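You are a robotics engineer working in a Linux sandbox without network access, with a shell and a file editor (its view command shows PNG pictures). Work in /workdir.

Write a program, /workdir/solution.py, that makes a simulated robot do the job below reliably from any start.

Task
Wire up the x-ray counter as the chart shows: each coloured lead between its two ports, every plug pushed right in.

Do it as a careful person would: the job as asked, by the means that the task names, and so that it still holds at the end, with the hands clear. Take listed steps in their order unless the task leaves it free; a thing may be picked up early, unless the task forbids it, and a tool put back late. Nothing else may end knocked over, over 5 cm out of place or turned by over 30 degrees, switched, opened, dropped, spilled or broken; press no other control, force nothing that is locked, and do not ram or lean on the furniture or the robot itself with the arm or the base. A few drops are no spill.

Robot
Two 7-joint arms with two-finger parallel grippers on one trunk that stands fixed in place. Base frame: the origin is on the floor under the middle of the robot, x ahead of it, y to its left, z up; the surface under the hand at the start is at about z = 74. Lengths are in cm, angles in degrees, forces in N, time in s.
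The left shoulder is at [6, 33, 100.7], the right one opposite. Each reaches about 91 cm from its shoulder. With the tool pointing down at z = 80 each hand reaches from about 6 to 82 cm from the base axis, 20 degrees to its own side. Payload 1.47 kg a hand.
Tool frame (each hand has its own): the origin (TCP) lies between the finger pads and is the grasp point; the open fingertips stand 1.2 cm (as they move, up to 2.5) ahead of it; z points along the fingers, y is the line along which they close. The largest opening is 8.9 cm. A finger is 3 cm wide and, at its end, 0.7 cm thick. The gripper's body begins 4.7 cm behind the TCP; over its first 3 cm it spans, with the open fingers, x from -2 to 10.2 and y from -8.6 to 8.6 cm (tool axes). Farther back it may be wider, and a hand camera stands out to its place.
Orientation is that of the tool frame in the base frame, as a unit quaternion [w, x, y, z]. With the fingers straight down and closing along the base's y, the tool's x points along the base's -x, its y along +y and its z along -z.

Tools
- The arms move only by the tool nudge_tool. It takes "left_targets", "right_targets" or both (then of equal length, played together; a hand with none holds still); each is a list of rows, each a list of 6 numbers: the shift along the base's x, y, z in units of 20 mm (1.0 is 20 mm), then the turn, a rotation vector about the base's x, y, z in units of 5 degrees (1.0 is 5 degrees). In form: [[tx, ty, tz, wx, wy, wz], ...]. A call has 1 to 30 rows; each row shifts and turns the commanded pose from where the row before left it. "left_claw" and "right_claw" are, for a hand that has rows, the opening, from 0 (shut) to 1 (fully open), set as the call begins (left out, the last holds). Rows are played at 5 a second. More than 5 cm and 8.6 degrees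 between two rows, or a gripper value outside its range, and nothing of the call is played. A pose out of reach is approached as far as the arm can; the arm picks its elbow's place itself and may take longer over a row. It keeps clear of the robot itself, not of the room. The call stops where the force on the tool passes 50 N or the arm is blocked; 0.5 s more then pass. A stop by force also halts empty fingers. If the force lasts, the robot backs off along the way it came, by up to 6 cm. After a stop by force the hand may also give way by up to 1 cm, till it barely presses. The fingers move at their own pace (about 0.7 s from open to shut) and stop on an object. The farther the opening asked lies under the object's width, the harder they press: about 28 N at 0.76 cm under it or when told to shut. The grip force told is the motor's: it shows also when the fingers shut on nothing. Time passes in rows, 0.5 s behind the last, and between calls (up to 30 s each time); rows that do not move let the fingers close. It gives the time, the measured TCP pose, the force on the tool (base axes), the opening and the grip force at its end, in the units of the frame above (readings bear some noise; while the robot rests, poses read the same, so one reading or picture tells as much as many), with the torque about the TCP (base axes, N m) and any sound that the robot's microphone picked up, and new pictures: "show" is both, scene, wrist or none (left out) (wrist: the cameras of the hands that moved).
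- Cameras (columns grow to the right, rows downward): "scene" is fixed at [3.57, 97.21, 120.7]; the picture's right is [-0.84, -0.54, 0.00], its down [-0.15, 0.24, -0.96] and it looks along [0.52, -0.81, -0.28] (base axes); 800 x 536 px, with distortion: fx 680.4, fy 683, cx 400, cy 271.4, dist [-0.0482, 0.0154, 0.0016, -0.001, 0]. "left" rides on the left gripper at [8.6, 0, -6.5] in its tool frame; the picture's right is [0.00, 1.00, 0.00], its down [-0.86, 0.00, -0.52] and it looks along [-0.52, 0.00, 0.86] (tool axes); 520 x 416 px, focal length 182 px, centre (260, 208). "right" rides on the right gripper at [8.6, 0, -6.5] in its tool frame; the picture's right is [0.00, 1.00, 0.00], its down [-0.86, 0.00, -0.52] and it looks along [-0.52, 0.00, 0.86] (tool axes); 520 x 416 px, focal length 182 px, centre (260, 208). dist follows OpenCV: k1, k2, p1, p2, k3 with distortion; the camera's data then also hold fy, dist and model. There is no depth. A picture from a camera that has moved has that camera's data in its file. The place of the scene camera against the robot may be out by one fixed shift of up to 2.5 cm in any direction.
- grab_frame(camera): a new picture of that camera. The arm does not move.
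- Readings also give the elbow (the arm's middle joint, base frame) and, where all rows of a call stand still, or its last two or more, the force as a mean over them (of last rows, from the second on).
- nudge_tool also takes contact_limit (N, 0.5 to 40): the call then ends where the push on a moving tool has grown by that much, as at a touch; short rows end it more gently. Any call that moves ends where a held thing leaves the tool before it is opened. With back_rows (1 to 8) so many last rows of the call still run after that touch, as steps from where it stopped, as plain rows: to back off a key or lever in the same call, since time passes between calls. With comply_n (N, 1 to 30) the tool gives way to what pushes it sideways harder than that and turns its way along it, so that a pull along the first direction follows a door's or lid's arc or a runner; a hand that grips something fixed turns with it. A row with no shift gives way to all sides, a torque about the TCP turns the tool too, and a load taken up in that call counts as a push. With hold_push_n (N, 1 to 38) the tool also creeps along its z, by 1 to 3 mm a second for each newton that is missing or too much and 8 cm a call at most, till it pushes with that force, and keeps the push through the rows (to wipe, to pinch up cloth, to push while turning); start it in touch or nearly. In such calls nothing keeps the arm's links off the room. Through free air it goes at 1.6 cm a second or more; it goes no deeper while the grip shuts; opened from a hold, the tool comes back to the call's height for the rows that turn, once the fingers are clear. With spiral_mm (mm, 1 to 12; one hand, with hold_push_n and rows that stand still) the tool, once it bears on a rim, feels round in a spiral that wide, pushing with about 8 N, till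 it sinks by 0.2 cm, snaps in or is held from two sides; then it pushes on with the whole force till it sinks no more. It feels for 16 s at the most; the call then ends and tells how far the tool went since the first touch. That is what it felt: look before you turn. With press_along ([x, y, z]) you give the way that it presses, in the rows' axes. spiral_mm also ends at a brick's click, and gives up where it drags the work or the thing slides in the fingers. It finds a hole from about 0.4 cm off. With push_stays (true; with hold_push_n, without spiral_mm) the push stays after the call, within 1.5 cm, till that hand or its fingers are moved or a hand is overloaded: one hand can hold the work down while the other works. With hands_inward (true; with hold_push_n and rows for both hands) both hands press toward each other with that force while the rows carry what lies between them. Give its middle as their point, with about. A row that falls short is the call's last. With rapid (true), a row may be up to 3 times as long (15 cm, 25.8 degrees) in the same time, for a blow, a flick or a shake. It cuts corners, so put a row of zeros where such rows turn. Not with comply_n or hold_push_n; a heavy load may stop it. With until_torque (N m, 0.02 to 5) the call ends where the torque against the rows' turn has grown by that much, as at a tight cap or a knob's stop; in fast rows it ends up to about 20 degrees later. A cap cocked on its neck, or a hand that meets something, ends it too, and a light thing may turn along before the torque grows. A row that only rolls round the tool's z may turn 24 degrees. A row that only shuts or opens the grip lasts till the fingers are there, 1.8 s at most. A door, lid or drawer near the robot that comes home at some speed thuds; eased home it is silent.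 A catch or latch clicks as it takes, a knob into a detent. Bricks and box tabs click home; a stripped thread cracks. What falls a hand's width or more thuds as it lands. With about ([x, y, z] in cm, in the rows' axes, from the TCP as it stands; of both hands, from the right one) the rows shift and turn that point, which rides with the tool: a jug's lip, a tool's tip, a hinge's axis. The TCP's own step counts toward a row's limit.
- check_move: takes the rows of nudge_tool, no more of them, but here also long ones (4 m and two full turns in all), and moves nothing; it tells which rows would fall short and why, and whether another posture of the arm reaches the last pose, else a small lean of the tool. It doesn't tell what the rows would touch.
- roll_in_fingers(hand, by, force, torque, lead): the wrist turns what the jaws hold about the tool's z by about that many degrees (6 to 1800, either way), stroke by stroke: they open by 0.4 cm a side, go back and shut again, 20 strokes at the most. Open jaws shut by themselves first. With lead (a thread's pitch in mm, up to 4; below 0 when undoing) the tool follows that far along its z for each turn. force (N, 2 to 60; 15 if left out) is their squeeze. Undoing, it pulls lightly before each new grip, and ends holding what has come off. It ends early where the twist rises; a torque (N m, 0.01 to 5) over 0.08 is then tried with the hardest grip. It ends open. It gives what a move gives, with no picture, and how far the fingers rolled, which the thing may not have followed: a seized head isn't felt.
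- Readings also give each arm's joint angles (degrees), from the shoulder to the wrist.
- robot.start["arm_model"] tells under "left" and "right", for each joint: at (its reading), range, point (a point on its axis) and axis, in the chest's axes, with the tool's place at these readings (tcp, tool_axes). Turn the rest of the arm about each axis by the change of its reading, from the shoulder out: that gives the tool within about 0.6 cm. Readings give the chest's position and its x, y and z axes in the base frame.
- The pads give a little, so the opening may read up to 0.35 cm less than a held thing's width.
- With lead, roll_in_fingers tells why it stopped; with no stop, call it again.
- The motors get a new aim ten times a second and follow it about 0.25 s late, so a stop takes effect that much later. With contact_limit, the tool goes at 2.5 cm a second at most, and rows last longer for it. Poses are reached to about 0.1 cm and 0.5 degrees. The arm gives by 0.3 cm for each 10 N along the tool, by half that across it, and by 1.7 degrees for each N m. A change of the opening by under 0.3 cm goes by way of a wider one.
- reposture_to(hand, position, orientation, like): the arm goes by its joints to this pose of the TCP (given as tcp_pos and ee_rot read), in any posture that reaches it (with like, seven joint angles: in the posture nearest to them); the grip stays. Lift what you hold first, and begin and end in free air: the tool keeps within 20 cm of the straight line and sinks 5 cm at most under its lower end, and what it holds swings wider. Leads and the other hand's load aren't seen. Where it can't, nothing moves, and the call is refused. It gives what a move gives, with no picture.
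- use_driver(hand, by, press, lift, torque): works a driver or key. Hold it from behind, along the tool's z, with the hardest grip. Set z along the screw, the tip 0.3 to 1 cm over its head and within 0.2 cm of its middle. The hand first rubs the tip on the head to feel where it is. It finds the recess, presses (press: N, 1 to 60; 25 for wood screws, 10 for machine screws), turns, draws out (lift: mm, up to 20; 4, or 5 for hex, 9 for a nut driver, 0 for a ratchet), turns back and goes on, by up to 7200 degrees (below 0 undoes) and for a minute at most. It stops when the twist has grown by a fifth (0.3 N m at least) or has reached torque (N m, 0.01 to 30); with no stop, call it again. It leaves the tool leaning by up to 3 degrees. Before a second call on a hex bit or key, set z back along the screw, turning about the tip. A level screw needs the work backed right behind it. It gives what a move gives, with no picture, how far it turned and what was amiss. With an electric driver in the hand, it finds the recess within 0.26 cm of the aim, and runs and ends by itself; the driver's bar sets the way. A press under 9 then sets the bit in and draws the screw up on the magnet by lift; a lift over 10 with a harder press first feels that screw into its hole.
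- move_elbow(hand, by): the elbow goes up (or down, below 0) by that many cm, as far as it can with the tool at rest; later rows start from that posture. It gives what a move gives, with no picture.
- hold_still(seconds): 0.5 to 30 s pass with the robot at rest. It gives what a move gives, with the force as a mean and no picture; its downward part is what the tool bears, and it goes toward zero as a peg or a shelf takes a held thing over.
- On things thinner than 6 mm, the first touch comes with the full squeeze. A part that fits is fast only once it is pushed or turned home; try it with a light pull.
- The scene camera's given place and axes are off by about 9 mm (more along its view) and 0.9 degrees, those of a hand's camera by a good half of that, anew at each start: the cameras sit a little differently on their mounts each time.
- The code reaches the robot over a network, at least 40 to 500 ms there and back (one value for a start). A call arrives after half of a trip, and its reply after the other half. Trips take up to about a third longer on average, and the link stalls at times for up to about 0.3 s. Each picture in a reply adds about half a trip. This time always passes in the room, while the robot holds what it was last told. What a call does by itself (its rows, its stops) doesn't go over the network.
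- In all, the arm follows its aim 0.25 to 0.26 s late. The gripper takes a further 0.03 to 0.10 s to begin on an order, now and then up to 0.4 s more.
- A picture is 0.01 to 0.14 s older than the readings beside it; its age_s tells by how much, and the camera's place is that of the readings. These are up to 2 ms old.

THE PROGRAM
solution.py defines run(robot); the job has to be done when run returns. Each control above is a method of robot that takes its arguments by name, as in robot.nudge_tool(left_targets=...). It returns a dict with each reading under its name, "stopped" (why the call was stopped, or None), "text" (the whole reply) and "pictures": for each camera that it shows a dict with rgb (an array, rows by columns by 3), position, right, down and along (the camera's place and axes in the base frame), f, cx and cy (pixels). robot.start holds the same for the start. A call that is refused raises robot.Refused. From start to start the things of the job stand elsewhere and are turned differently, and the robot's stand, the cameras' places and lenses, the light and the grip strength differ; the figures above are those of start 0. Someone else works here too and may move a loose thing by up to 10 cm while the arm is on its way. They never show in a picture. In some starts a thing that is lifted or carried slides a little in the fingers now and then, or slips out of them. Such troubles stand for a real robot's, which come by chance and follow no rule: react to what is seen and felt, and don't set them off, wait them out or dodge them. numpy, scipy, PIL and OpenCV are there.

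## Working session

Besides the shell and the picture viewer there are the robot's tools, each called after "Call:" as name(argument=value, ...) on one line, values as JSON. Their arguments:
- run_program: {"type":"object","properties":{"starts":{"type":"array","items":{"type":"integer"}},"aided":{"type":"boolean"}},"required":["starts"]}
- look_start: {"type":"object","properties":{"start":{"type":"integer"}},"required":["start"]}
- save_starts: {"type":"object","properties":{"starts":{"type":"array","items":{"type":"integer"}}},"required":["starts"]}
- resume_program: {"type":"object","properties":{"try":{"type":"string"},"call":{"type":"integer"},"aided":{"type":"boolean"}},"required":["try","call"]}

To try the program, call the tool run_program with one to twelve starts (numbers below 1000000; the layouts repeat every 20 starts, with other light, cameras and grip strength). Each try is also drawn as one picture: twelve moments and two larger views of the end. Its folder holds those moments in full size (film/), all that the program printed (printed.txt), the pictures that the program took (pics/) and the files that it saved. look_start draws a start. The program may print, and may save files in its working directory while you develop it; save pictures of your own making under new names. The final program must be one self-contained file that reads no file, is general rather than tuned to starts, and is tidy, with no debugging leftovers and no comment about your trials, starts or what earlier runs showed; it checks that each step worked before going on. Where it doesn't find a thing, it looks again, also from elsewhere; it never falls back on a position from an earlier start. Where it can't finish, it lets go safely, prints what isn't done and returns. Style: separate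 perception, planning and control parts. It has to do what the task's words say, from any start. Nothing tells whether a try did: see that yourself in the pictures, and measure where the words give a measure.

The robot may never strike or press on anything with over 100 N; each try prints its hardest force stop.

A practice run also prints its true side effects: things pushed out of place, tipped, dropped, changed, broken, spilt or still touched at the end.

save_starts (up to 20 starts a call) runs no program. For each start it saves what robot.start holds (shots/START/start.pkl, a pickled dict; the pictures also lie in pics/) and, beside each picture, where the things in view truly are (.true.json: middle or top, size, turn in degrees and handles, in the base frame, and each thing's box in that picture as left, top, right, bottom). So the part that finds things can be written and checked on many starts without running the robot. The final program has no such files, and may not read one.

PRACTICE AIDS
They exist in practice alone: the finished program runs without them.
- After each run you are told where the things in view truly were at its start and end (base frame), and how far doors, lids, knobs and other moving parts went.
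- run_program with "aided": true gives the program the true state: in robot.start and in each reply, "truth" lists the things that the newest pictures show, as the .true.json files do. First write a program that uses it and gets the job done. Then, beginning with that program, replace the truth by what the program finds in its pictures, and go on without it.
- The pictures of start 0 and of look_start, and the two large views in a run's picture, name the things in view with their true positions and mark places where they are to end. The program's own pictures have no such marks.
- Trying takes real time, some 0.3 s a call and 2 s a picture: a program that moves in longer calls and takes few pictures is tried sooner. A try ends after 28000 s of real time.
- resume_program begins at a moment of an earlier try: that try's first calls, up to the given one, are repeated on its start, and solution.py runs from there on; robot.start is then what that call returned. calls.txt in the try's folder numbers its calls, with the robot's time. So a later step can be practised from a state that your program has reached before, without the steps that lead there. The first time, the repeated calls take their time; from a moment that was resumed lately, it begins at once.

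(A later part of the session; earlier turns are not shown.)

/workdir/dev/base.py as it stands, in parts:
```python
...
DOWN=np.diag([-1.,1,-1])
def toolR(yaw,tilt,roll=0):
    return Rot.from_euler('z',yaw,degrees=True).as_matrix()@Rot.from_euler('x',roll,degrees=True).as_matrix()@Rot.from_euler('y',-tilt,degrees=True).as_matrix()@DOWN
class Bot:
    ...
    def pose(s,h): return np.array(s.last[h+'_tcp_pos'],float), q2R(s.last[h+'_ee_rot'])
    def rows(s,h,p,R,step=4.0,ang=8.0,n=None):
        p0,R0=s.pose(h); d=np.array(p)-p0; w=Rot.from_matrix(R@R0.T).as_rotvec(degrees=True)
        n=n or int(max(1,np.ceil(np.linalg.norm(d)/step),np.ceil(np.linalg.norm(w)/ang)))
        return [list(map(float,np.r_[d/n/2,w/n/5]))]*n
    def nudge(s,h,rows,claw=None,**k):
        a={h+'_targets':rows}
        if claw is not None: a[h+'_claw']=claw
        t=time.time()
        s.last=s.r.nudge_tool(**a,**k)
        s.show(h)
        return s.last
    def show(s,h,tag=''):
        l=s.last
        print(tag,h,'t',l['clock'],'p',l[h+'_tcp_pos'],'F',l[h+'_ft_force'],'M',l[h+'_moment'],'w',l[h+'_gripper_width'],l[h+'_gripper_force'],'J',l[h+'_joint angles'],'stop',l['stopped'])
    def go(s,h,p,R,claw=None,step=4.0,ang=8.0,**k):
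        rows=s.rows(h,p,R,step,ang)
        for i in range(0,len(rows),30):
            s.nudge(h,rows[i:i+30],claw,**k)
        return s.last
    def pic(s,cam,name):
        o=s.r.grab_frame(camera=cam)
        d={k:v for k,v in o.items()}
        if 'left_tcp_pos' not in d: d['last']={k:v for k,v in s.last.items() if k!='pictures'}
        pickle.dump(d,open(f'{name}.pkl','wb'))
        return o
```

View /workdir/tmp/a.png

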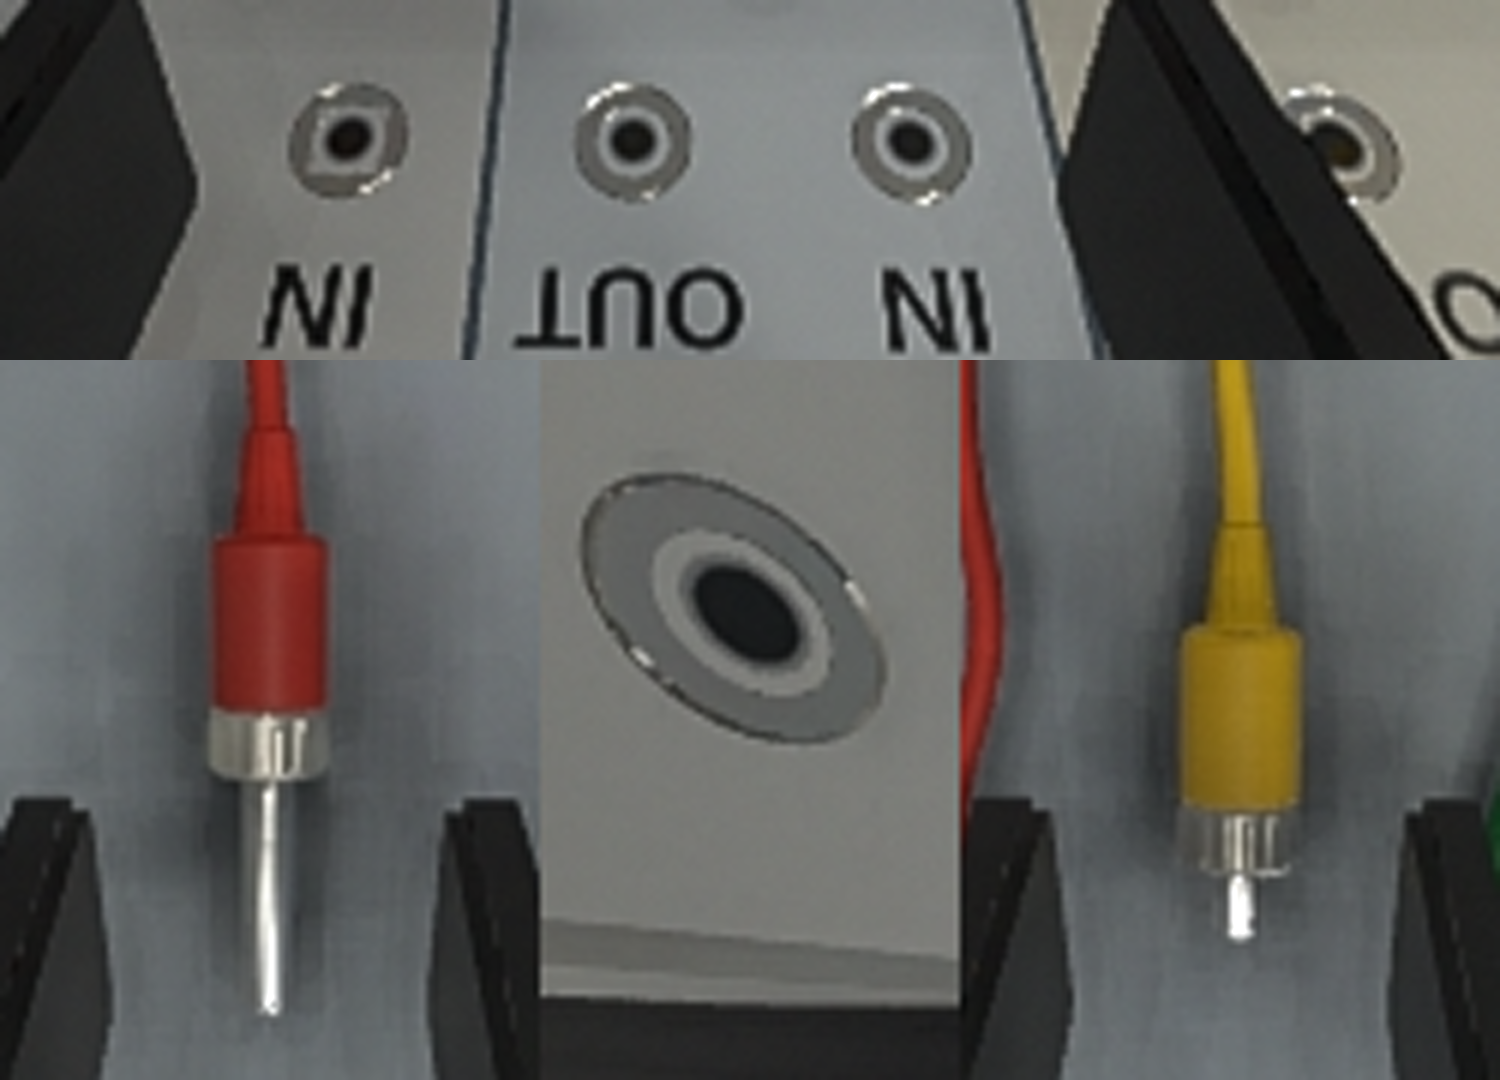

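```bash
cd /workdir; cat > tmp/m2.py <<'E'
import pickle,numpy as np,cv2,sys
sys.path.insert(0,'dev')
from base import *
from scipy.optimize import least_squares
from scipy import ndimage as ni
D={n:pickle.load(open(f'runs/002_start3/{n}.pkl','rb'))['pictures']['left'] for n in ['a0','a1','a2','a3','a4','a5','a6','a7','a8']}
def cam(p,x):
    C=np.array([p['right'],p['down'],p['along']]).T
    return p['position']+C@x[:3], C@Rot.from_rotvec(x[3:6]).as_matrix()
def proj(p,x,P):
    o,C=cam(p,x); q=(P-o)@C
    return q[...,:2]/q[...,2:]*p['f']+[p['cx']-.5,p['cy']-.5], q[...,2]
def blobs(p):
    g=p['rgb'].astype(float).mean(2)
    bg=ni.grey_closing(g,size=(25,25))
    m=g<0.5*bg
    lab,n=ni.label(m); out=[]
    for i,sl in enumerate(ni.find_objects(lab)):
        mm=lab==i+1; a=mm.sum()
        if a<4 or a>300: continue
        mm=ni.binary_dilation(mm,iterations=1)
        w=np.clip(0.7-g/bg,0,0.35)*mm
        ys,xs=np.nonzero(mm); ww=w[ys,xs]
        c=np.array([xs@ww,ys@ww])/ww.sum()
        cov=np.cov(np.array([xs,ys]),aweights=ww+1e-9,bias=True)
        fill=a/(4*np.pi*np.sqrt(np.linalg.det(cov)))
        if fill>0.75: out.append(c)
    return np.array(out)
S=np.array([[50.5,25.1,79.5],[50.5,20.9,79.5]]+[[49.5,2+v,79.5] for v in [3.75,-2.6,-6.9,-11.1,-15.4,-19.6,-23.9]])
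x=np.zeros(6)
B={n:blobs(p) for n,p in D.items()}
for it,thr in enumerate([12,8,4,2.5]):
    obs=[]
    for n,p in D.items():
        uv,z=proj(p,x,S)
        for i in range(9):
            if z[i]<1 or not len(B[n]): continue
            d=np.linalg.norm(B[n]-uv[i],axis=1)
            if d.min()<thr: obs.append((n,i,B[n][d.argmin()]))
    def res(v):
        P=v[6:].reshape(9,3)
        return np.r_[np.concatenate([proj(D[n],v[:6],P[i])[0]-uv for n,i,uv in obs]),v[:3]/5,v[3:6]*10,(P-S).ravel()*.01]
    r=least_squares(res,np.r_[x,S.ravel()],loss='soft_l1',f_scale=0.5)
    x=r.x[:6]; S=r.x[6:].reshape(9,3)
    print(len(obs),np.sqrt(np.mean(r.fun[:2*len(obs)]**2)),x)
print(np.round(S-[46.5,2,0],2))
for (n,i,uv),e in zip(obs,r.fun[:2*len(obs)].reshape(-1,2)): print(n,i,np.round(e,2),end='; ')
def tri(ob):
    return np.round(least_squares(lambda P:np.concatenate([proj(D[n],x,P)[0]-np.array(uv) for n,uv in ob]),[48,0,80.]).x-[46.5,2,0],2)
print('knob face analyser',tri([('a3',(459/1.6,(1218-666)/1.6)),('a5',((1278-832)/1.6,(1095-666)/1.6))]))
print('knob face amp',tri([('a3',(250/1.6,(1218-666)/1.6)),('a5',((1157-832)/1.6,(1095-666)/1.6))]))
def onz(n,uv,z):
    o,C=cam(D[n],x); d=C@np.r_[(np.array(uv)-[259.5,207.5])/D[n]['f'],1]; return np.round(o+d*(z-o[2])/d[2]-[46.5,2,0],2)
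for nm,(u,v),z in [('boot',(268,428),75.5),('rearL',(213,540),75.5),('rearR',(327,540),75.5),('frontL',(213,712),75.5),('collar',(211,775),75.5),('tip',(268,1015),75.5),('pinL',(243,900),75.5),('pinR',(292,900),75.5)]:
    print(nm,onz('a8',(210+u/6-.5,150+(v-360)/6-.5),z))
for nm,(u,v),z in [('boot',(1242,523),75.5),('rearL',(1181,630),75.5),('rearR',(1302,630),75.5),('frontL',(1181,806),75.5),('collar',(1181,870),75.5),('tip',(1240,940),75.5),('cabL',(1215,400),75.3),('cabR',(1253,400),75.3)]:
    print(nm,onz('a7',(210+(u-960)/6-.5,150+(v-360)/6-.5),z))
pickle.dump(x,open('tmp/x3.pkl','wb'))
E
python3 tmp/m2.py
```

```text
38 2.5946458688961176 [-0.01629206  0.26202688  0.65430531 -0.00943249 -0.00232776 -0.00398585]
40 1.3476207503593833 [ 0.14187342  0.31336925  0.54291849 -0.01282502 -0.0018273  -0.00447307]
37 0.16584137190056364 [ 2.02002770e-01  4.32852249e-01  4.74676846e-01 -8.23856780e-03
 -8.47815329e-05 -5.43826597e-03]
39 0.16952316768423 [ 2.04198235e-01  4.38145238e-01  4.70768404e-01 -8.05513727e-03
 -1.36411203e-04 -5.36933285e-03]
[[  3.06  23.13  79.54]
 [  3.06  18.54  79.54]
 [  3.08   3.61  79.52]
 [  3.1   -2.8   79.51]
 [  3.1   -7.    79.51]
 [  3.1  -11.32  79.51]
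 [  3.09 -15.52  79.51]
 [  3.09 -19.82  79.51]
 [  2.93 -23.85  79.59]]
a0 0 [-0.05 -0.07]; a0 1 [-0.08 -0.04]; a0 2 [ 0.  -0.1]; a0 3 [0.03 0.03]; a0 4 [ 0.07 -0.  ]; a1 0 [0.05 0.05]; a1 1 [0.06 0.03]; a1 2 [0.12 0.01]; a2 0 [0.12 0.14]; a2 1 [0.17 0.03]; a2 2 [ 0.06 -0.06]; a2 3 [ 0.07 -0.03]; a2 5 [ 0.08 -0.04]; a2 6 [ 0.06 -0.06]; a2 7 [ 0.07 -0.09]; a3 2 [-0.83  0.07]; a3 3 [ 0. -0.]; a3 4 [ 0.04 -0.03]; a3 5 [-0.03 -0.05]; a3 7 [-0.04 -0.01]; a3 8 [0.03 0.04]; a4 2 [0.5  0.06]; a4 3 [0.1  0.01]; a4 4 [0.11 0.01]; a4 5 [0.13 0.03]; a4 6 [ 0.15 -0.05]; a4 7 [0.21 0.01]; a5 0 [-0.31 -0.1 ]; a5 1 [-0.22 -0.17]; a5 2 [-0.2  -0.01]; a5 3 [-0.35  0.  ]; a5 4 [-0.36  0.02]; a5 5 [-0.32  0.09]; a5 6 [-0.37  0.19]; a5 7 [-0.48  0.15]; a5 8 [-0.04 -0.07]; a6 0 [0.07 0.  ]; a6 1 [-0.05  0.  ]; a8 0 [-0. -0.]; knob face analyser [ 2.9  -4.68 85.45]
knob face amp [  2.55 -13.54  85.54]
boot [-6.63 24.65 75.5 ]
rearL [-6.01 25.9  75.5 ]
rearR [-7.31 25.89 75.5 ]
frontL [-6.   27.87 75.5 ]
collar [-5.98 28.61 75.5 ]
tip [-6.65 31.52 75.5 ]
pinL [-6.35 30.11 75.5 ]
pinR [-6.93 30.1  75.5 ]
boot [-10.35  12.63  75.5 ]
rearL [-9.67 13.84 75.5 ]
rearR [-11.04  13.82  75.5 ]
frontL [-9.67 15.87 75.5 ]
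collar [-9.68 16.63 75.5 ]
tip [-10.37  17.46  75.5 ]
cabL [-10.03  11.26  75.3 ]
cabR [-10.45  11.25  75.3 ]
```

```bash
cd /workdir && python3 - <<'E'
s=open('dev/base.py').read()
s=s.replace("""        rows=s.rows(h,p,R,step,ang)
""","""        rows=s.rows(h,p,R,step,ang)+[[0.]*6]*k.pop('settle',3)
""")
s=s.replace("""        s.show(h)
""","""        s.show(h)
        ex=[x for x in s.last['text'].split('\\n') if not x.startswith(('left_','right_','clock','chest','left joints','right joints'))]
        if ex: print('     >>',ex)
""")
s+='''
    def hold(s,h,t=0.5):
        s.last=s.r.hold_still(seconds=t); s.show(h,'hold')
def truth(o,name):
    return [t for t in o['truth'] if t['name']==name]
'''
open('dev/base.py','w').write(s)
E
cat > dev/e2.py <<'E'
def run(robot):
    b=Bot(robot)
    bx,by=46.5,2.0
    H='left'
    # finger length
    b.go(H,[bx-8,by+33,95],toolR(0,0),claw=0.16)
    for claw,tilt in [(0.16,0),(0.3,0),(0.16,15),(0.16,25)]:
        b.go(H,[bx-3,by+30,78.6],toolR(0,tilt),claw=claw)
        b.hold(H)
        b.nudge(H,[[0,0,-0.05,0,0,0]]*20,contact_limit=3)
        b.hold(H); print(b.last[H+'_ee_rot'])
        b.go(H,[bx-3,by+30,79],toolR(0,tilt))
    b.go(H,[bx-8,by+10,90],toolR(0,0),claw=0.3)
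    b.go('right',[bx-8,by-14,93],toolR(0,0))
    b.go('right',[bx-8,by-10,93],toolR(0,0,45))
    b.pic('right','g0')
    b.go(H,[bx-8,by+10,90],toolR(90,0))
    b.pic('right','g1')
    b.go('right',[bx-8,by-20,100],toolR(0,0))
    # pick left blue
    tilt=15
    R=toolR(90,tilt)
    sh=by+12.3+1.5   # shoulder y
    p=np.array([bx-3.1,sh-2.7,74.8+2.75+0.15])
    b.go(H,p+[0,0,5],R); b.pic(H,'p0')
    b.go(H,p,R,step=1.5,contact_limit=5)
    b.pic(H,'p1')
    b.nudge(H,[[0]*6]*5,claw=0); b.pic(H,'p2')
    p1,R1=b.pose(H)
    b.go(H,p+[0,0,5],R,step=1.5);o=b.pic(H,'p3'); print(truth(o,'blue plug'))
    R=toolR(0,tilt)
    dz=p1[2]-75.5
    q=np.array([bx+3.05-2.7,by-2.65,79.5+dz])
    b.go(H,q+[-4,0,0],R,step=2);o=b.pic(H,'p4'); print(truth(o,'blue plug'))
    b.go(H,q+[-1.5,0,0],R,step=2);o=b.pic(H,'p5'); print(truth(o,'blue plug'))
    b.pic('scene','s1'); b.pic('right','r1')
    for i in range(10):
        b.nudge(H,[[0.1,0,0,0,0,0]]+[[0]*6]*3,contact_limit=20)
    o=b.pic(H,'p6'); print(truth(o,'blue plug'))
    for i in range(4):
        b.nudge(H,[[-0.075,0,0,0,0,0]]+[[0]*6]*3,contact_limit=8)
    o=b.pic(H,'p7'); print(truth(o,'blue plug'))
    b.nudge(H,[[0]*6]*4,claw=0.3)
    b.go(H,b.pose(H)[0]+[-1,0,4],R,step=1)
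    o=b.pic(H,'p8'); print(truth(o,'blue plug'))
    b.pic('scene','s2')
E
cat dev/base.py dev/e2.py > solution.py
```

```text
(no output)
```

Call:
run_program(starts=[3], aided=true)

```text
start 3: the program ran to its end; ended at 97 s after 62 calls; force stops 0; side effects: none; picture: runs/003_start3/film.png
truly, at the start (base frame, cm): red lead middle [39.7, 9.0, 75.1]; red plug middle [39.7, 30.3, 75.5], turned 0.0 degrees; red plug middle [39.7, -12.3, 75.5], turned 0.0 degrees; green lead middle [32.3, 2.0, 75.1]; green plug middle [32.3, 31.8, 75.5], turned 1.0 degrees; green plug middle [32.3, -27.8, 75.5], turned 0.0 degrees; blue lead middle [43.4, -4.0, 75.1]; blue plug middle [43.4, 14.3, 75.5], turned 0.0 degrees; blue plug middle [43.4, -22.3, 75.5], turned 0.0 degrees; yellow lead middle [36.0, -1.0, 75.1]; yellow plug middle [36.0, 17.3, 75.5], turned 180.0 degrees; yellow plug middle [36.0, -19.3, 75.5], turned 0.0 degrees; module crate middle [55.9, -7.0, 82.8], turned -90.0 degrees; counter board middle [46.5, 2.0, 75.4], turned -90.0 degrees; point detector middle [56.5, 23.0, 80.1], turned -90.0 degrees
truly, at the end (base frame, cm): red lead middle [39.6, 9.0, 75.1]; red plug middle [39.6, 30.3, 75.5], turned 0.0 degrees; red plug middle [39.4, -12.4, 75.5], turned -180.0 degrees; green lead middle [32.3, 2.0, 75.1]; green plug middle [32.3, 31.8, 75.5], turned 1.0 degrees; green plug middle [32.3, -27.8, 75.5], turned 170.0 degrees; blue lead middle [40.6, -7.5, 76.5]; blue plug middle [48.0, -0.6, 79.6], turned -52.0 degrees; blue plug middle [44.0, -22.9, 75.5], turned 178.0 degrees; yellow lead middle [36.0, -1.0, 75.1]; yellow plug middle [36.0, 17.3, 75.5], turned 1.0 degrees; yellow plug middle [36.0, -19.3,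 75.5], turned 180.0 degrees; counter board middle [46.5, 2.0, 75.4], turned -90.0 degrees; module crate middle [55.9, -7.0, 82.8], turned -90.0 degrees; point detector middle [56.5, 23.0, 80.1], turned -90.0 degrees
5, -29.9, 126.2, -0.9, 26.0, -135.1] stop None
 left t 79.4 p [46.35, -0.6, 81.86] F [-6.8, -0.2, 3.1] M [-0.02, 0.05, -0.02] w 1.41 27.8 J [71.6, 19.5, -29.7, 126.1, -0.8, 26.1, -135.3] stop None
 left t 80.9 p [46.42, -0.64, 81.87] F [-10.8, 2.1, 2.7] M [0.09, 0.07, 0.08] w 1.41 28.0 J [71.4, 19.7, -29.6, 125.6, -0.7, 26.6, -135.3] stop None
 left t 82.4 p [46.54, -0.65, 81.84] F [-11.3, 2.2, 4.7] M [0.09, 0.11, 0.05] w 1.41 27.9 J [71.1, 19.9, -29.4, 125.3, -0.5, 26.9, -135.6] stop None
 left t 83.9 p [46.58, -0.65, 81.8] F [-15.0, 3.1, 5.4] M [0.08, 0.12, 0.07] w 1.41 27.8 J [70.9, 20.0, -29.2, 125.2, -0.4, 26.8, -135.8] stop None
 left t 85.4 p [46.89, -0.67, 81.85] F [-14.7, 4.3, 7.6] M [0.1, 0.2, 0.11] w 1.41 27.9 J [70.4, 20.4, -29.0, 124.6, -0.1, 27.2, -136.2] stop None
     >> ['heard: snap']
[{'name': 'blue plug', 'centre': [48.0, -0.7, 79.6], 'size': [1.4, 1.4, 5.0], 'yaw': -46.0, 'tilt': 95, 'foot_top_z': [78.7, 80.6]}, {'name': 'blue plug', 'centre': [44.0, -22.9, 75.5], 'size': [1.4, 1.4, 5.0], 'yaw': 178.0, 'tilt': 90, 'foot_top_z': [74.6, 76.4]}]
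 left t 87.2 p [46.89, -0.67, 81.84] F [-11.6, 3.5, 4.8] M [0.07, 0.15, 0.09] w 1.41 28.4 J [70.4, 20.3, -29.0, 124.7, -0.2, 26.9, -136.1] stop None
 left t 88.7 p [46.89, -0.67, 81.83] F [-9.6, 2.2, 3.2] M [0.08, 0.12, 0.06] w 1.41 27.9 J [70.4, 20.3, -29.0, 124.8, -0.3, 26.7, -136.0] stop None
 left t 90.2 p [46.89, -0.67, 81.83] F [-4.7, 1.8, 2.2] M [0.01, 0.11, 0.0] w 1.41 27.7 J [70.6, 20.2, -29.1, 125.0, -0.4, 26.4, -135.8] stop None
 left t 91.8 p [46.88, -0.65, 81.81] F [0.9, -2.3, 2.2] M [-0.05, 0.02, -0.07] w 1.41 27.9 J [70.7, 20.0, -29.2, 125.4, -0.7, 25.8, -135.7] stop None
[{'name': 'blue plug', 'centre': [48.0, -0.7, 79.6], 'size': [1.4, 1.4, 5.0], 'yaw': -45.0, 'tilt': 96, 'foot_top_z': [78.6, 80.6]}, {'name': 'blue plug', 'centre': [44.0, -22.9, 75.5], 'size': [1.4, 1.4, 5.0], 'yaw': 178.0, 'tilt': 90, 'foot_top_z': [74.6, 76.4]}]
 left t 93.8 p [46.86, -0.6, 81.75] F [-0.5, -0.1, 0.3] M [0.0, 0.04, 0.01] w 2.68 0.0 J [70.8, 20.3, -29.3, 125.0, -0.7, 26.6, -135.2] stop None
 left t 96.1 p [45.78, -0.64, 85.74] F [-0.3, -0.2, 0.4] M [-0.02, 0.01, 0.0] w 2.68 0.2 J [73.7, 13.6, -31.4, 125.8, -6.2, 31.7, -131.4] stop None
[{'name': 'blue plug', 'centre': [48.0, -0.6, 79.6], 'size': [1.4, 1.4, 5.0], 'yaw': -52.0, 'tilt': 94, 'foot_top_z': [78.7, 80.6]}, {'name': 'blue plug', 'centre': [44.0, -22.9, 75.5], 'size': [1.4, 1.4, 5.0], 'yaw': 178.0, 'tilt': 90, 'foot_top_z': [74.6, 76.4]}]
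```

```bash
cd /workdir; cut -c1-260 runs/003_start3/printed.txt | sed 's/ J \[.*\] stop/ stop/' | head -66; cat > dev/sheet.py <<'E'
import pickle,numpy as np,cv2,sys
run=sys.argv[1]; z=float(sys.argv[2]); cols=int(sys.argv[3]); names=sys.argv[4:]
ims=[]
for n in names:
    i=list(pickle.load(open(f'runs/{run}/{n}.pkl','rb'))['pictures'].values())[0]['rgb'][:,:,::-1]
    i=cv2.resize(i,(int(520*z),int(416*z)),interpolation=cv2.INTER_CUBIC); cv2.putText(i,n,(5,20),0,.7,(0,0,255),2); ims.append(i)
while len(ims)%cols: ims.append(ims[0]*0)
cv2.imwrite('tmp/a.png',np.vstack([np.hstack(ims[i:i+cols]) for i in range(0,len(ims),cols)]))
E
python3 dev/sheet.py 003_start3 1.2 3 g0 g1 p0 p1 p2 p3 p4 p5 p8
```

```text
 left t 2.7 p [38.25, 35.01, 95.13] F [-0.4, -0.2, -0.6] M [0.01, -0.02, 0.01] w 1.41 0.0 stop None
 left t 5.0 p [43.59, 32.08, 78.52] F [-0.4, -0.4, 0.1] M [-0.01, 0.02, -0.01] w 1.41 0.1 stop None
hold left t 6.2 p [43.6, 32.08, 78.52] F [0.3, -0.4, 0.0] M [-0.01, 0.0, -0.01] w 1.41 0.1 stop None
 left t 9.4 p [43.66, 32.0, 77.32] F [-0.8, 0.0, 0.3] M [0.01, 0.01, 0.02] w 1.41 0.0 stop stopped in row 12 (left hand): the force on the tool changed by as much as was asked; the commanded pose now lies on
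     >> ["stopped in row 12 (left hand): the force on the tool changed by as much as was asked; the commanded pose now lies on the row's line, as far along as the tool got"]
hold left t 10.7 p [43.65, 31.99, 77.32] F [-0.7, -0.1, 0.2] M [0.01, 0.0, 0.01] w 1.41 0.1 stop None
[-0.001, 0.001, 1.0, 0.0]
 left t 12.2 p [43.56, 32.04, 79.11] F [-0.5, 0.2, -0.9] M [-0.01, 0.0, -0.04] w 1.41 0.1 stop None
 left t 13.7 p [43.38, 32.01, 78.62] F [-0.1, 0.0, 0.4] M [-0.01, 0.01, 0.0] w 2.61 0.0 stop None
hold left t 14.9 p [43.39, 32.01, 78.63] F [0.8, -0.3, -0.5] M [0.05, 0.04, -0.01] w 2.61 0.0 stop None
 left t 18.6 p [43.53, 32.04, 77.3] F [0.7, 0.1, 0.6] M [-0.01, 0.01, -0.03] w 2.61 0.1 stop stopped in row 15 (left hand): the force on the tool changed by as much as was asked; the commanded pose now lies o
     >> ["stopped in row 15 (left hand): the force on the tool changed by as much as was asked; the commanded pose now lies on the row's line, as far along as the tool got"]
hold left t 19.8 p [43.53, 32.04, 77.3] F [0.5, -0.4, 0.5] M [-0.02, -0.02, 0.0] w 2.61 0.0 stop None
[0.0, 0.002, 1.0, 0.0]
 left t 21.3 p [43.57, 32.01, 79.02] F [0.3, 0.5, -0.2] M [-0.02, -0.01, 0.0] w 2.61 0.0 stop None
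 left t 23.0 p [43.5, 31.99, 78.54] F [0.0, -0.2, -0.3] M [0.0, -0.02, -0.03] w 1.44 0.2 stop None
hold left t 24.2 p [43.51, 31.98, 78.54] F [0.4, 0.5, 0.7] M [-0.02, 0.01, -0.03] w 1.44 0.1 stop None
 left t 27.1 p [43.32, 31.97, 77.63] F [-0.8, 0.5, 0.5] M [0.05, 0.03, -0.03] w 1.44 0.3 stop stopped in row 11 (left hand): the force on the tool changed by as much as was asked; the commanded pose now lies 
     >> ["stopped in row 11 (left hand): the force on the tool changed by as much as was asked; the commanded pose now lies on the row's line, as far along as the tool got"]
hold left t 28.4 p [43.33, 31.96, 77.63] F [-0.3, -0.1, 0.2] M [-0.01, -0.01, 0.0] w 1.44 0.0 stop None
[0.131, -0.001, 0.991, -0.002]
 left t 29.9 p [43.57, 32.08, 78.94] F [-1.8, -0.6, -0.2] M [0.01, -0.02, 0.0] w 1.44 0.2 stop None
 left t 31.6 p [43.47, 31.88, 78.71] F [0.2, -0.1, 0.2] M [0.0, 0.01, -0.01] w 1.44 0.1 stop None
hold left t 32.8 p [43.49, 31.88, 78.72] F [0.4, -0.6, -0.5] M [0.0, -0.01, -0.01] w 1.44 0.2 stop None
 left t 35.8 p [43.42, 31.9, 77.73] F [0.4, -1.1, -0.1] M [0.03, -0.03, 0.0] w 1.44 0.1 stop stopped in row 11 (left hand): the force on the tool changed by as much as was asked; the commanded pose now lies o
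     >> ["stopped in row 11 (left hand): the force on the tool changed by as much as was asked; the commanded pose now lies on the row's line, as far along as the tool got"]
hold left t 37.0 p [43.43, 31.9, 77.73] F [-0.4, -0.2, -0.9] M [0.01, 0.01, 0.0] w 1.44 0.0 stop None
[0.219, -0.002, 0.976, 0.0]
 left t 38.5 p [43.49, 32.06, 79.09] F [0.6, -0.3, 0.1] M [0.01, 0.01, 0.01] w 1.44 0.1 stop None
 left t 41.4 p [38.61, 11.71, 89.79] F [0.6, -0.7, -0.1] M [0.04, -0.01, 0.0] w 2.64 0.1 stop None
 right t 43.7 p [38.39, -12.09, 93.02] F [0.7, -0.4, -0.1] M [-0.02, -0.02, 0.03] w 8.88 0.1 stop None
 right t 46.2 p [38.61, -7.87, 92.93] F [-0.6, 0.2, -0.4] M [-0.03, 0.0, 0.03] w 8.88 0.0 stop None
 left t 50.2 p [38.39, 12.21, 90.27] F [0.7, -0.6, -0.3] M [0.02, 0.02, 0.01] w 2.64 0.1 stop None
 right t 53.0 p [38.63, -18.13, 99.87] F [0.8, 0.8, -0.2] M [-0.04, -0.01, -0.04] w 8.88 0.0 stop None
 left t 54.9 p [43.47, 13.03, 82.74] F [-0.2, 0.3, -0.5] M [-0.02, 0.02, -0.01] w 2.64 0.0 stop None
 left t 58.5 p [43.2, 13.19, 77.75] F [-0.2, -0.5, -0.1] M [0.02, 0.0, 0.0] w 2.64 0.0 stop None
 left t 60.9 p [43.2, 13.19, 77.74] F [-0.4, -0.2, 0.2] M [-0.03, -0.01, 0.0] w 1.41 27.2 stop None
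 left t 63.4 p [43.63, 13.35, 82.5] F [-0.4, 0.2, 0.4] M [0.03, 0.02, -0.02] w 1.41 28.2 stop None
[{'name': 'blue plug', 'centre': [43.6, 14.4, 80.2], 'size': [1.4, 1.4, 5.0], 'yaw': -12.0, 'tilt': 89, 'foot_top_z': [79.5, 81.0]}, {'name': 'blue plug', 'centre': [43.2, -21.6, 75.5], 'size': [1.4, 1.4, 5.0], 'yaw': 179.0, 'tilt': 90, 'foot_top_z': [74.7, 76
 left t 67.4 p [42.64, -1.01, 81.74] F [0.7, 0.1, -0.7] M [-0.03, -0.02, 0.01] w 1.41 27.5 stop None
[{'name': 'blue plug', 'centre': [43.7, -1.0, 79.5], 'size': [1.4, 1.4, 5.0], 'yaw': -96.0, 'tilt': 90, 'foot_top_z': [78.7, 80.2]}, {'name': 'blue plug', 'centre': [43.7, -22.9, 75.5], 'size': [1.4, 1.4, 5.0], 'yaw': 177.0, 'tilt': 90, 'foot_top_z': [74.6, 76
 left t 69.4 p [45.46, -0.63, 81.85] F [-0.4, -0.6, -0.1] M [0.01, -0.01, -0.01] w 1.41 27.9 stop None
[{'name': 'blue plug', 'centre': [46.6, -0.6, 79.6], 'size': [1.4, 1.4, 5.0], 'yaw': -102.0, 'tilt': 89, 'foot_top_z': [78.8, 80.3]}, {'name': 'blue plug', 'centre': [43.9, -22.9, 75.5], 'size': [1.4, 1.4, 5.0], 'yaw': 178.0, 'tilt': 90, 'foot_top_z': [74.6, 7
 left t 71.9 p [45.7, -0.6, 81.83] F [0.3, 0.2, 0.1] M [0.02, 0.0, 0.04] w 1.41 27.8 stop None
 left t 73.4 p [45.91, -0.64, 81.73] F [0.1, 1.0, 0.3] M [-0.02, 0.0, 0.01] w 1.41 28.2 stop None
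 left t 74.9 p [45.97, -0.5, 81.84] F [-2.8, -0.7, -0.9] M [0.0, 0.05, -0.02] w 1.41 27.7 stop None
 left t 76.4 p [45.99, -0.51, 81.85] F [-5.3, 0.4, 0.7] M [0.02, 0.09, -0.01] w 1.41 28.2 stop None
 left t 77.9 p [46.32, -0.61, 81.86] F [-6.2, 0.4, 2.1] M [-0.01, 0.06, 0.01] w 1.41 28.2 stop None
 left t 79.4 p [46.35, -0.6, 81.86] F [-6.8, -0.2, 3.1] M [-0.02, 0.05, -0.02] w 1.41 27.8 stop None
 left t 80.9 p [46.42, -0.64, 81.87] F [-10.8, 2.1, 2.7] M [0.09, 0.07, 0.08] w 1.41 28.0 stop None
 left t 82.4 p [46.54, -0.65, 81.84] F [-11.3, 2.2, 4.7] M [0.09, 0.11, 0.05] w 1.41 27.9 stop None
 left t 83.9 p [46.58, -0.65, 81.8] F [-15.0, 3.1, 5.4] M [0.08, 0.12, 0.07] w 1.41 27.8 stop None
 left t 85.4 p [46.89, -0.67, 81.85] F [-14.7, 4.3, 7.6] M [0.1, 0.2, 0.11] w 1.41 27.9 stop None
     >> ['heard: snap']
[{'name': 'blue plug', 'centre': [48.0, -0.7, 79.6], 'size': [1.4, 1.4, 5.0], 'yaw': -46.0, 'tilt': 95, 'foot_top_z': [78.7, 80.6]}, {'name': 'blue plug', 'centre': [44.0, -22.9, 75.5], 'size': [1.4, 1.4, 5.0], 'yaw': 178.0, 'tilt': 90, 'foot_top_z': [74.6, 76
 left t 87.2 p [46.89, -0.67, 81.84] F [-11.6, 3.5, 4.8] M [0.07, 0.15, 0.09] w 1.41 28.4 stop None
 left t 88.7 p [46.89, -0.67, 81.83] F [-9.6, 2.2, 3.2] M [0.08, 0.12, 0.06] w 1.41 27.9 stop None
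 left t 90.2 p [46.89, -0.67, 81.83] F [-4.7, 1.8, 2.2] M [0.01, 0.11, 0.0] w 1.41 27.7 stop None
 left t 91.8 p [46.88, -0.65, 81.81] F [0.9, -2.3, 2.2] M [-0.05, 0.02, -0.07] w 1.41 27.9 stop None
[{'name': 'blue plug', 'centre': [48.0, -0.7, 79.6], 'size': [1.4, 1.4, 5.0], 'yaw': -45.0, 'tilt': 96, 'foot_top_z': [78.6, 80.6]}, {'name': 'blue plug', 'centre': [44.0, -22.9, 75.5], 'size': [1.4, 1.4, 5.0], 'yaw': 178.0, 'tilt': 90, 'foot_top_z': [74.6, 76
 left t 93.8 p [46.86, -0.6, 81.75] F [-0.5, -0.1, 0.3] M [0.0, 0.04, 0.01] w 2.68 0.0 stop None
 left t 96.1 p [45.78, -0.64, 85.74] F [-0.3, -0.2, 0.4] M [-0.02, 0.01, 0.0] w 2.68 0.2 stop None
[{'name': 'blue plug', 'centre': [48.0, -0.6, 79.6], 'size': [1.4, 1.4, 5.0], 'yaw': -52.0, 'tilt': 94, 'foot_top_z': [78.7, 80.6]}, {'name': 'blue plug', 'centre': [44.0, -22.9, 75.5], 'size': [1.4, 1.4, 5.0], 'yaw': 178.0, 'tilt': 90, 'foot_top_z': [74.6, 76
```

View /workdir/tmp/a.png

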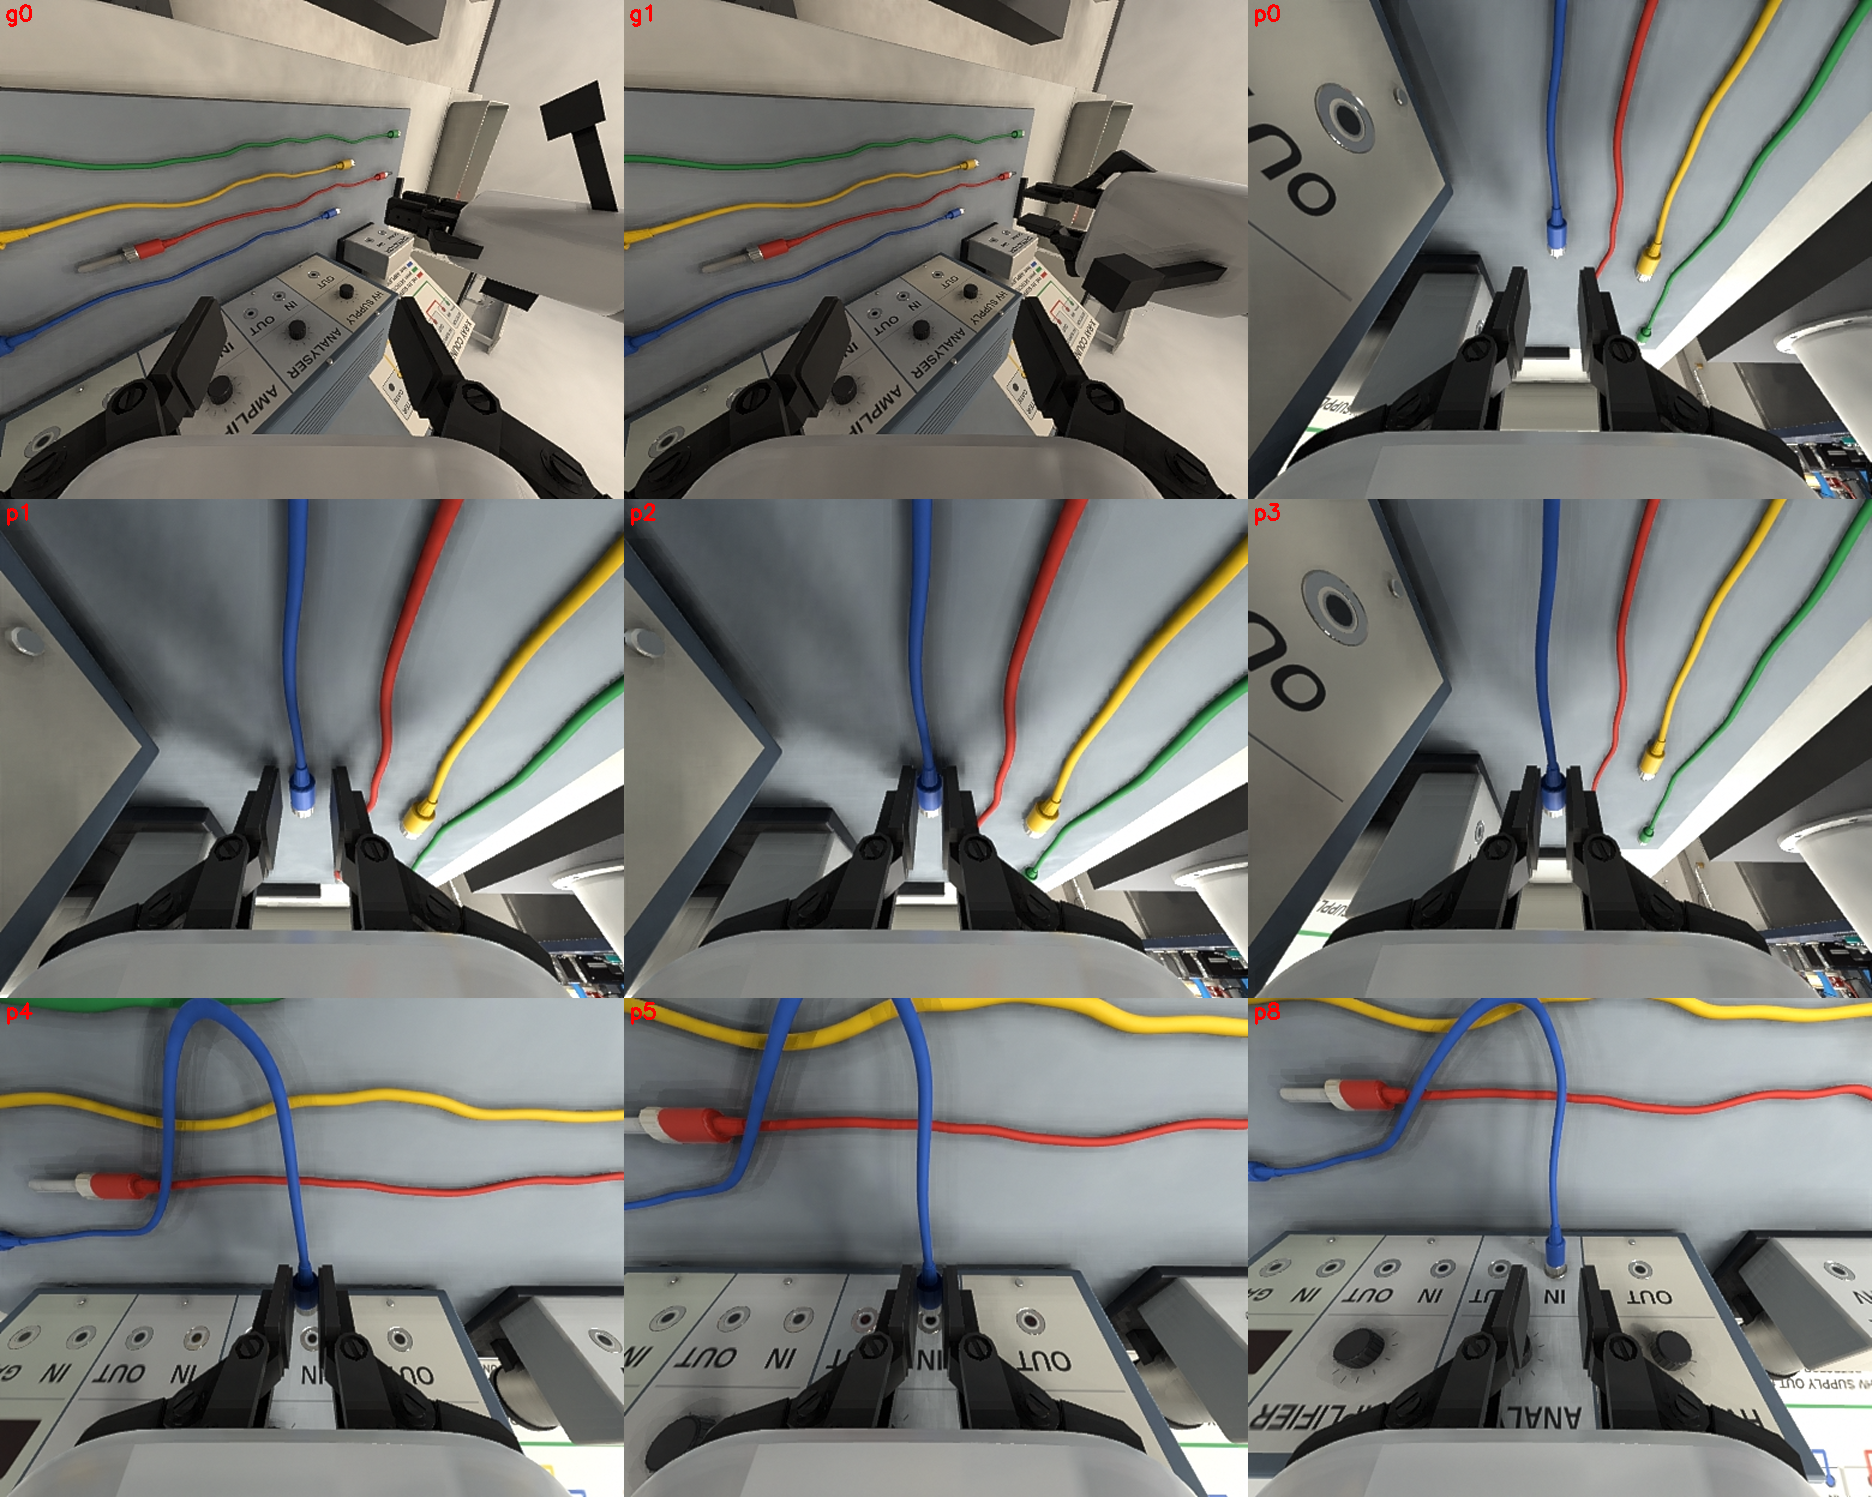

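```bash
cd /workdir && sed -n 36,46p runs/003_start3/calls.txt; python3 - <<'E'
s=open('dev/base.py').read()
s+='''
def fine(b,h,p,R,tol=0.04,n=5):
    for i in range(n):
        p0,R0=b.pose(h)
        if np.linalg.norm(p0-p)<tol and np.linalg.norm(Rot.from_matrix(R@R0.T).as_rotvec(degrees=True))<0.3: break
        b.go(h,p,R,settle=2)
'''
s=s.replace("'J',l[h+'_joint angles'],'stop',l['stopped']","'q',np.round(Rot.from_matrix(s.pose(h)[1]@DOWN).as_euler('yxz',degrees=True),1)")
open('dev/base.py','w').write(s)
E
cat > dev/e3.py <<'E'
def run(robot):
    b=Bot(robot)
    bx,by=46.5,2.0
    H='left'
    b.hold(H)
    def tr():
        o=robot.grab_frame(camera=H); t=truth(o,'blue plug')[0]; print('   TRUTH',t['centre'],t['tilt'],t['foot_top_z'])
    b.go('right',[40,-19,90],toolR(0,0),claw=1)
    b.go('right',[44,-15,85],toolR(-25,0,45))
    R=toolR(0,15)
    q=np.array([bx+3.0-2.55,by-2.65,79.5+2.24])
    fine(b,H,q+[-1.4,0,0],R); tr(); b.pic('right','r0')
    b.nudge(H,[[0]*6]*10,hold_push_n=10,press_along=[1,0,0]); tr(); b.pic('right','r1')
    b.nudge(H,[[0]*6]*10,hold_push_n=15,press_along=[1,0,0]); tr(); b.pic('right','r2')
    b.nudge(H,[[0]*6]*10,hold_push_n=20,press_along=[1,0,0]); tr(); b.pic('right','r3')
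    b.nudge(H,[[0]*6]*10,hold_push_n=28,press_along=[1,0,0]); tr(); b.pic('right','r4')
    for i in range(16):
        b.nudge(H,[[-0.1,0,0,0,0,0]]+[[0]*6]*2)
        if i%3==2: tr()
    b.pic('right','r5')
E
cat dev/base.py dev/e3.py > solution.py
```

```text
36 63.5 s grab_frame
37 67.4 s nudge_tool
38 67.6 s grab_frame
39 69.4 s nudge_tool
40 69.6 s grab_frame
41 69.9 s grab_frame
42 70.2 s grab_frame
43 71.9 s nudge_tool
44 73.4 s nudge_tool
45 74.9 s nudge_tool
46 76.4 s nudge_tool
```

Call:
resume_program(try="003_start3", call=39, aided=true)

```text
start 3: the program ran to its end; ended at 115 s after 44 calls; force stops 4, the hardest at 50 N; side effects: cc blue lead a is still touched; picture: runs/004_start3/film.png
truly, at the start (base frame, cm): red lead middle [39.7, 9.0, 75.1]; red plug middle [39.7, 30.3, 75.5], turned 0.0 degrees; red plug middle [39.7, -12.3, 75.5], turned 0.0 degrees; green lead middle [32.3, 2.0, 75.1]; green plug middle [32.3, 31.8, 75.5], turned 1.0 degrees; green plug middle [32.3, -27.8, 75.5], turned 0.0 degrees; blue lead middle [43.4, -4.0, 75.1]; blue plug middle [43.4, 14.3, 75.5], turned 0.0 degrees; blue plug middle [43.4, -22.3, 75.5], turned 0.0 degrees; yellow lead middle [36.0, -1.0, 75.1]; yellow plug middle [36.0, 17.3, 75.5], turned 180.0 degrees; yellow plug middle [36.0, -19.3, 75.5], turned 0.0 degrees; module crate middle [55.9, -7.0, 82.8], turned -90.0 degrees; counter board middle [46.5, 2.0, 75.4], turned -90.0 degrees; point detector middle [56.5, 23.0, 80.1], turned -90.0 degrees
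truly, at the end (base frame, cm): red lead middle [39.6, 9.0, 75.1]; red plug middle [39.5, 30.3, 75.5], turned 0.0 degrees; red plug middle [39.2, -12.4, 75.5], turned 179.0 degrees; green lead middle [32.3, 2.0, 75.1]; green plug middle [32.3, 31.8, 75.5], turned 142.0 degrees; green plug middle [32.3, -27.8, 75.5], turned 174.0 degrees; blue lead middle [40.2, -8.3, 76.4]; blue plug middle [46.1, -0.8, 79.6], turned -60.0 degrees; blue plug middle [45.6, -23.4, 75.5], turned -167.0 degrees; yellow lead middle [36.0, -1.0, 75.1]; yellow plug middle [36.0, 17.3, 75.5], turned -2.0 degrees; yellow plug middle [36.0, -19.3, 75.5], turned 177.0 degrees; counter board middle [46.5, 2.0, 75.4], turned -90.0 degrees; module crate middle [56.0, -7.0, 82.8], turned -90.0 degrees; point detector middle [56.5, 23.0, 80.1], turned -90.0 degrees
 -0.4, -1.8] M [0.01, 0.0, -0.01] w 1.36 27.9 q [-15.1  -0.3   0.2]
     >> ['the right forearm leant on something, up to 24 N', 'hardest press of base, trunk or arm so far: 56 N', 'stops so far: 5, the hardest at 50 N']
 left t 104.7 p [47.06, -0.65, 81.71] F [11.3, -2.8, -3.7] M [-0.01, -0.02, -0.09] w 1.4 27.7 q [-15.4  -0.5   0.2]
     >> ['the right forearm leant on something, up to 27 N', 'hardest press of base, trunk or arm so far: 56 N', 'stops so far: 5, the hardest at 50 N']
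   TRUTH [48.0, -0.7, 79.6] 97 [78.5, 80.6]
 left t 106.3 p [47.0, -0.65, 81.71] F [11.7, -2.7, -4.2] M [-0.05, -0.11, -0.08] w 1.4 28.3 q [-15.5  -0.5   0.3]
     >> ['the right forearm leant on something, up to 27 N', 'hardest press of base, trunk or arm so far: 56 N', 'stops so far: 5, the hardest at 50 N']
 left t 107.6 p [46.74, -0.63, 81.71] F [10.9, -1.1, -3.6] M [-0.01, -0.07, -0.07] w 1.4 27.8 q [-15.4  -0.5   0.3]
     >> ['the right forearm leant on something, up to 27 N', 'hardest press of base, trunk or arm so far: 56 N', 'stops so far: 5, the hardest at 50 N']
 left t 108.9 p [45.99, -0.66, 81.73] F [0.3, -0.6, -0.4] M [0.0, 0.01, -0.04] w 1.4 28.1 q [-15.1  -0.2   0.1]
     >> ['the right forearm leant on something, up to 26 N', 'heard: pop', 'hardest press of base, trunk or arm so far: 56 N', 'stops so far: 5, the hardest at 50 N']
   TRUTH [46.9, -0.7, 79.6] 95 [78.6, 80.6]
 left t 110.6 p [45.77, -0.72, 81.71] F [0.8, 0.9, -0.6] M [-0.02, -0.03, 0.03] w 1.4 28.3 q [-15.1  -0.2   0.1]
     >> ['the right forearm leant on something, up to 22 N', 'hardest press of base, trunk or arm so far: 56 N', 'stops so far: 5, the hardest at 50 N']
 left t 111.9 p [45.6, -0.79, 81.73] F [0.9, 0.2, -0.1] M [0.03, -0.01, -0.02] w 1.4 27.8 q [-15.1  -0.2   0.1]
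     >> ['the right forearm leant on something, up to 22 N', 'hardest press of base, trunk or arm so far: 56 N', 'stops so far: 5, the hardest at 50 N']
 left t 113.2 p [45.44, -0.77, 81.76] F [0.9, -0.2, -0.2] M [-0.01, 0.01, -0.03] w 1.4 27.1 q [-15.1  -0.2   0.1]
     >> ['the right forearm leant on something, up to 22 N', 'hardest press of base, trunk or arm so far: 56 N', 'stops so far: 5, the hardest at 50 N']
   TRUTH [46.4, -0.8, 79.6] 95 [78.6, 80.6]
 left t 114.8 p [45.19, -0.77, 81.75] F [-0.2, 0.4, 0.0] M [0.01, -0.04, 0.0] w 1.4 27.9 q [-15.1  -0.2   0.1]
     >> ['the right forearm leant on something, up to 22 N', 'hardest press of base, trunk or arm so far: 56 N', 'stops so far: 5, the hardest at 50 N']
```

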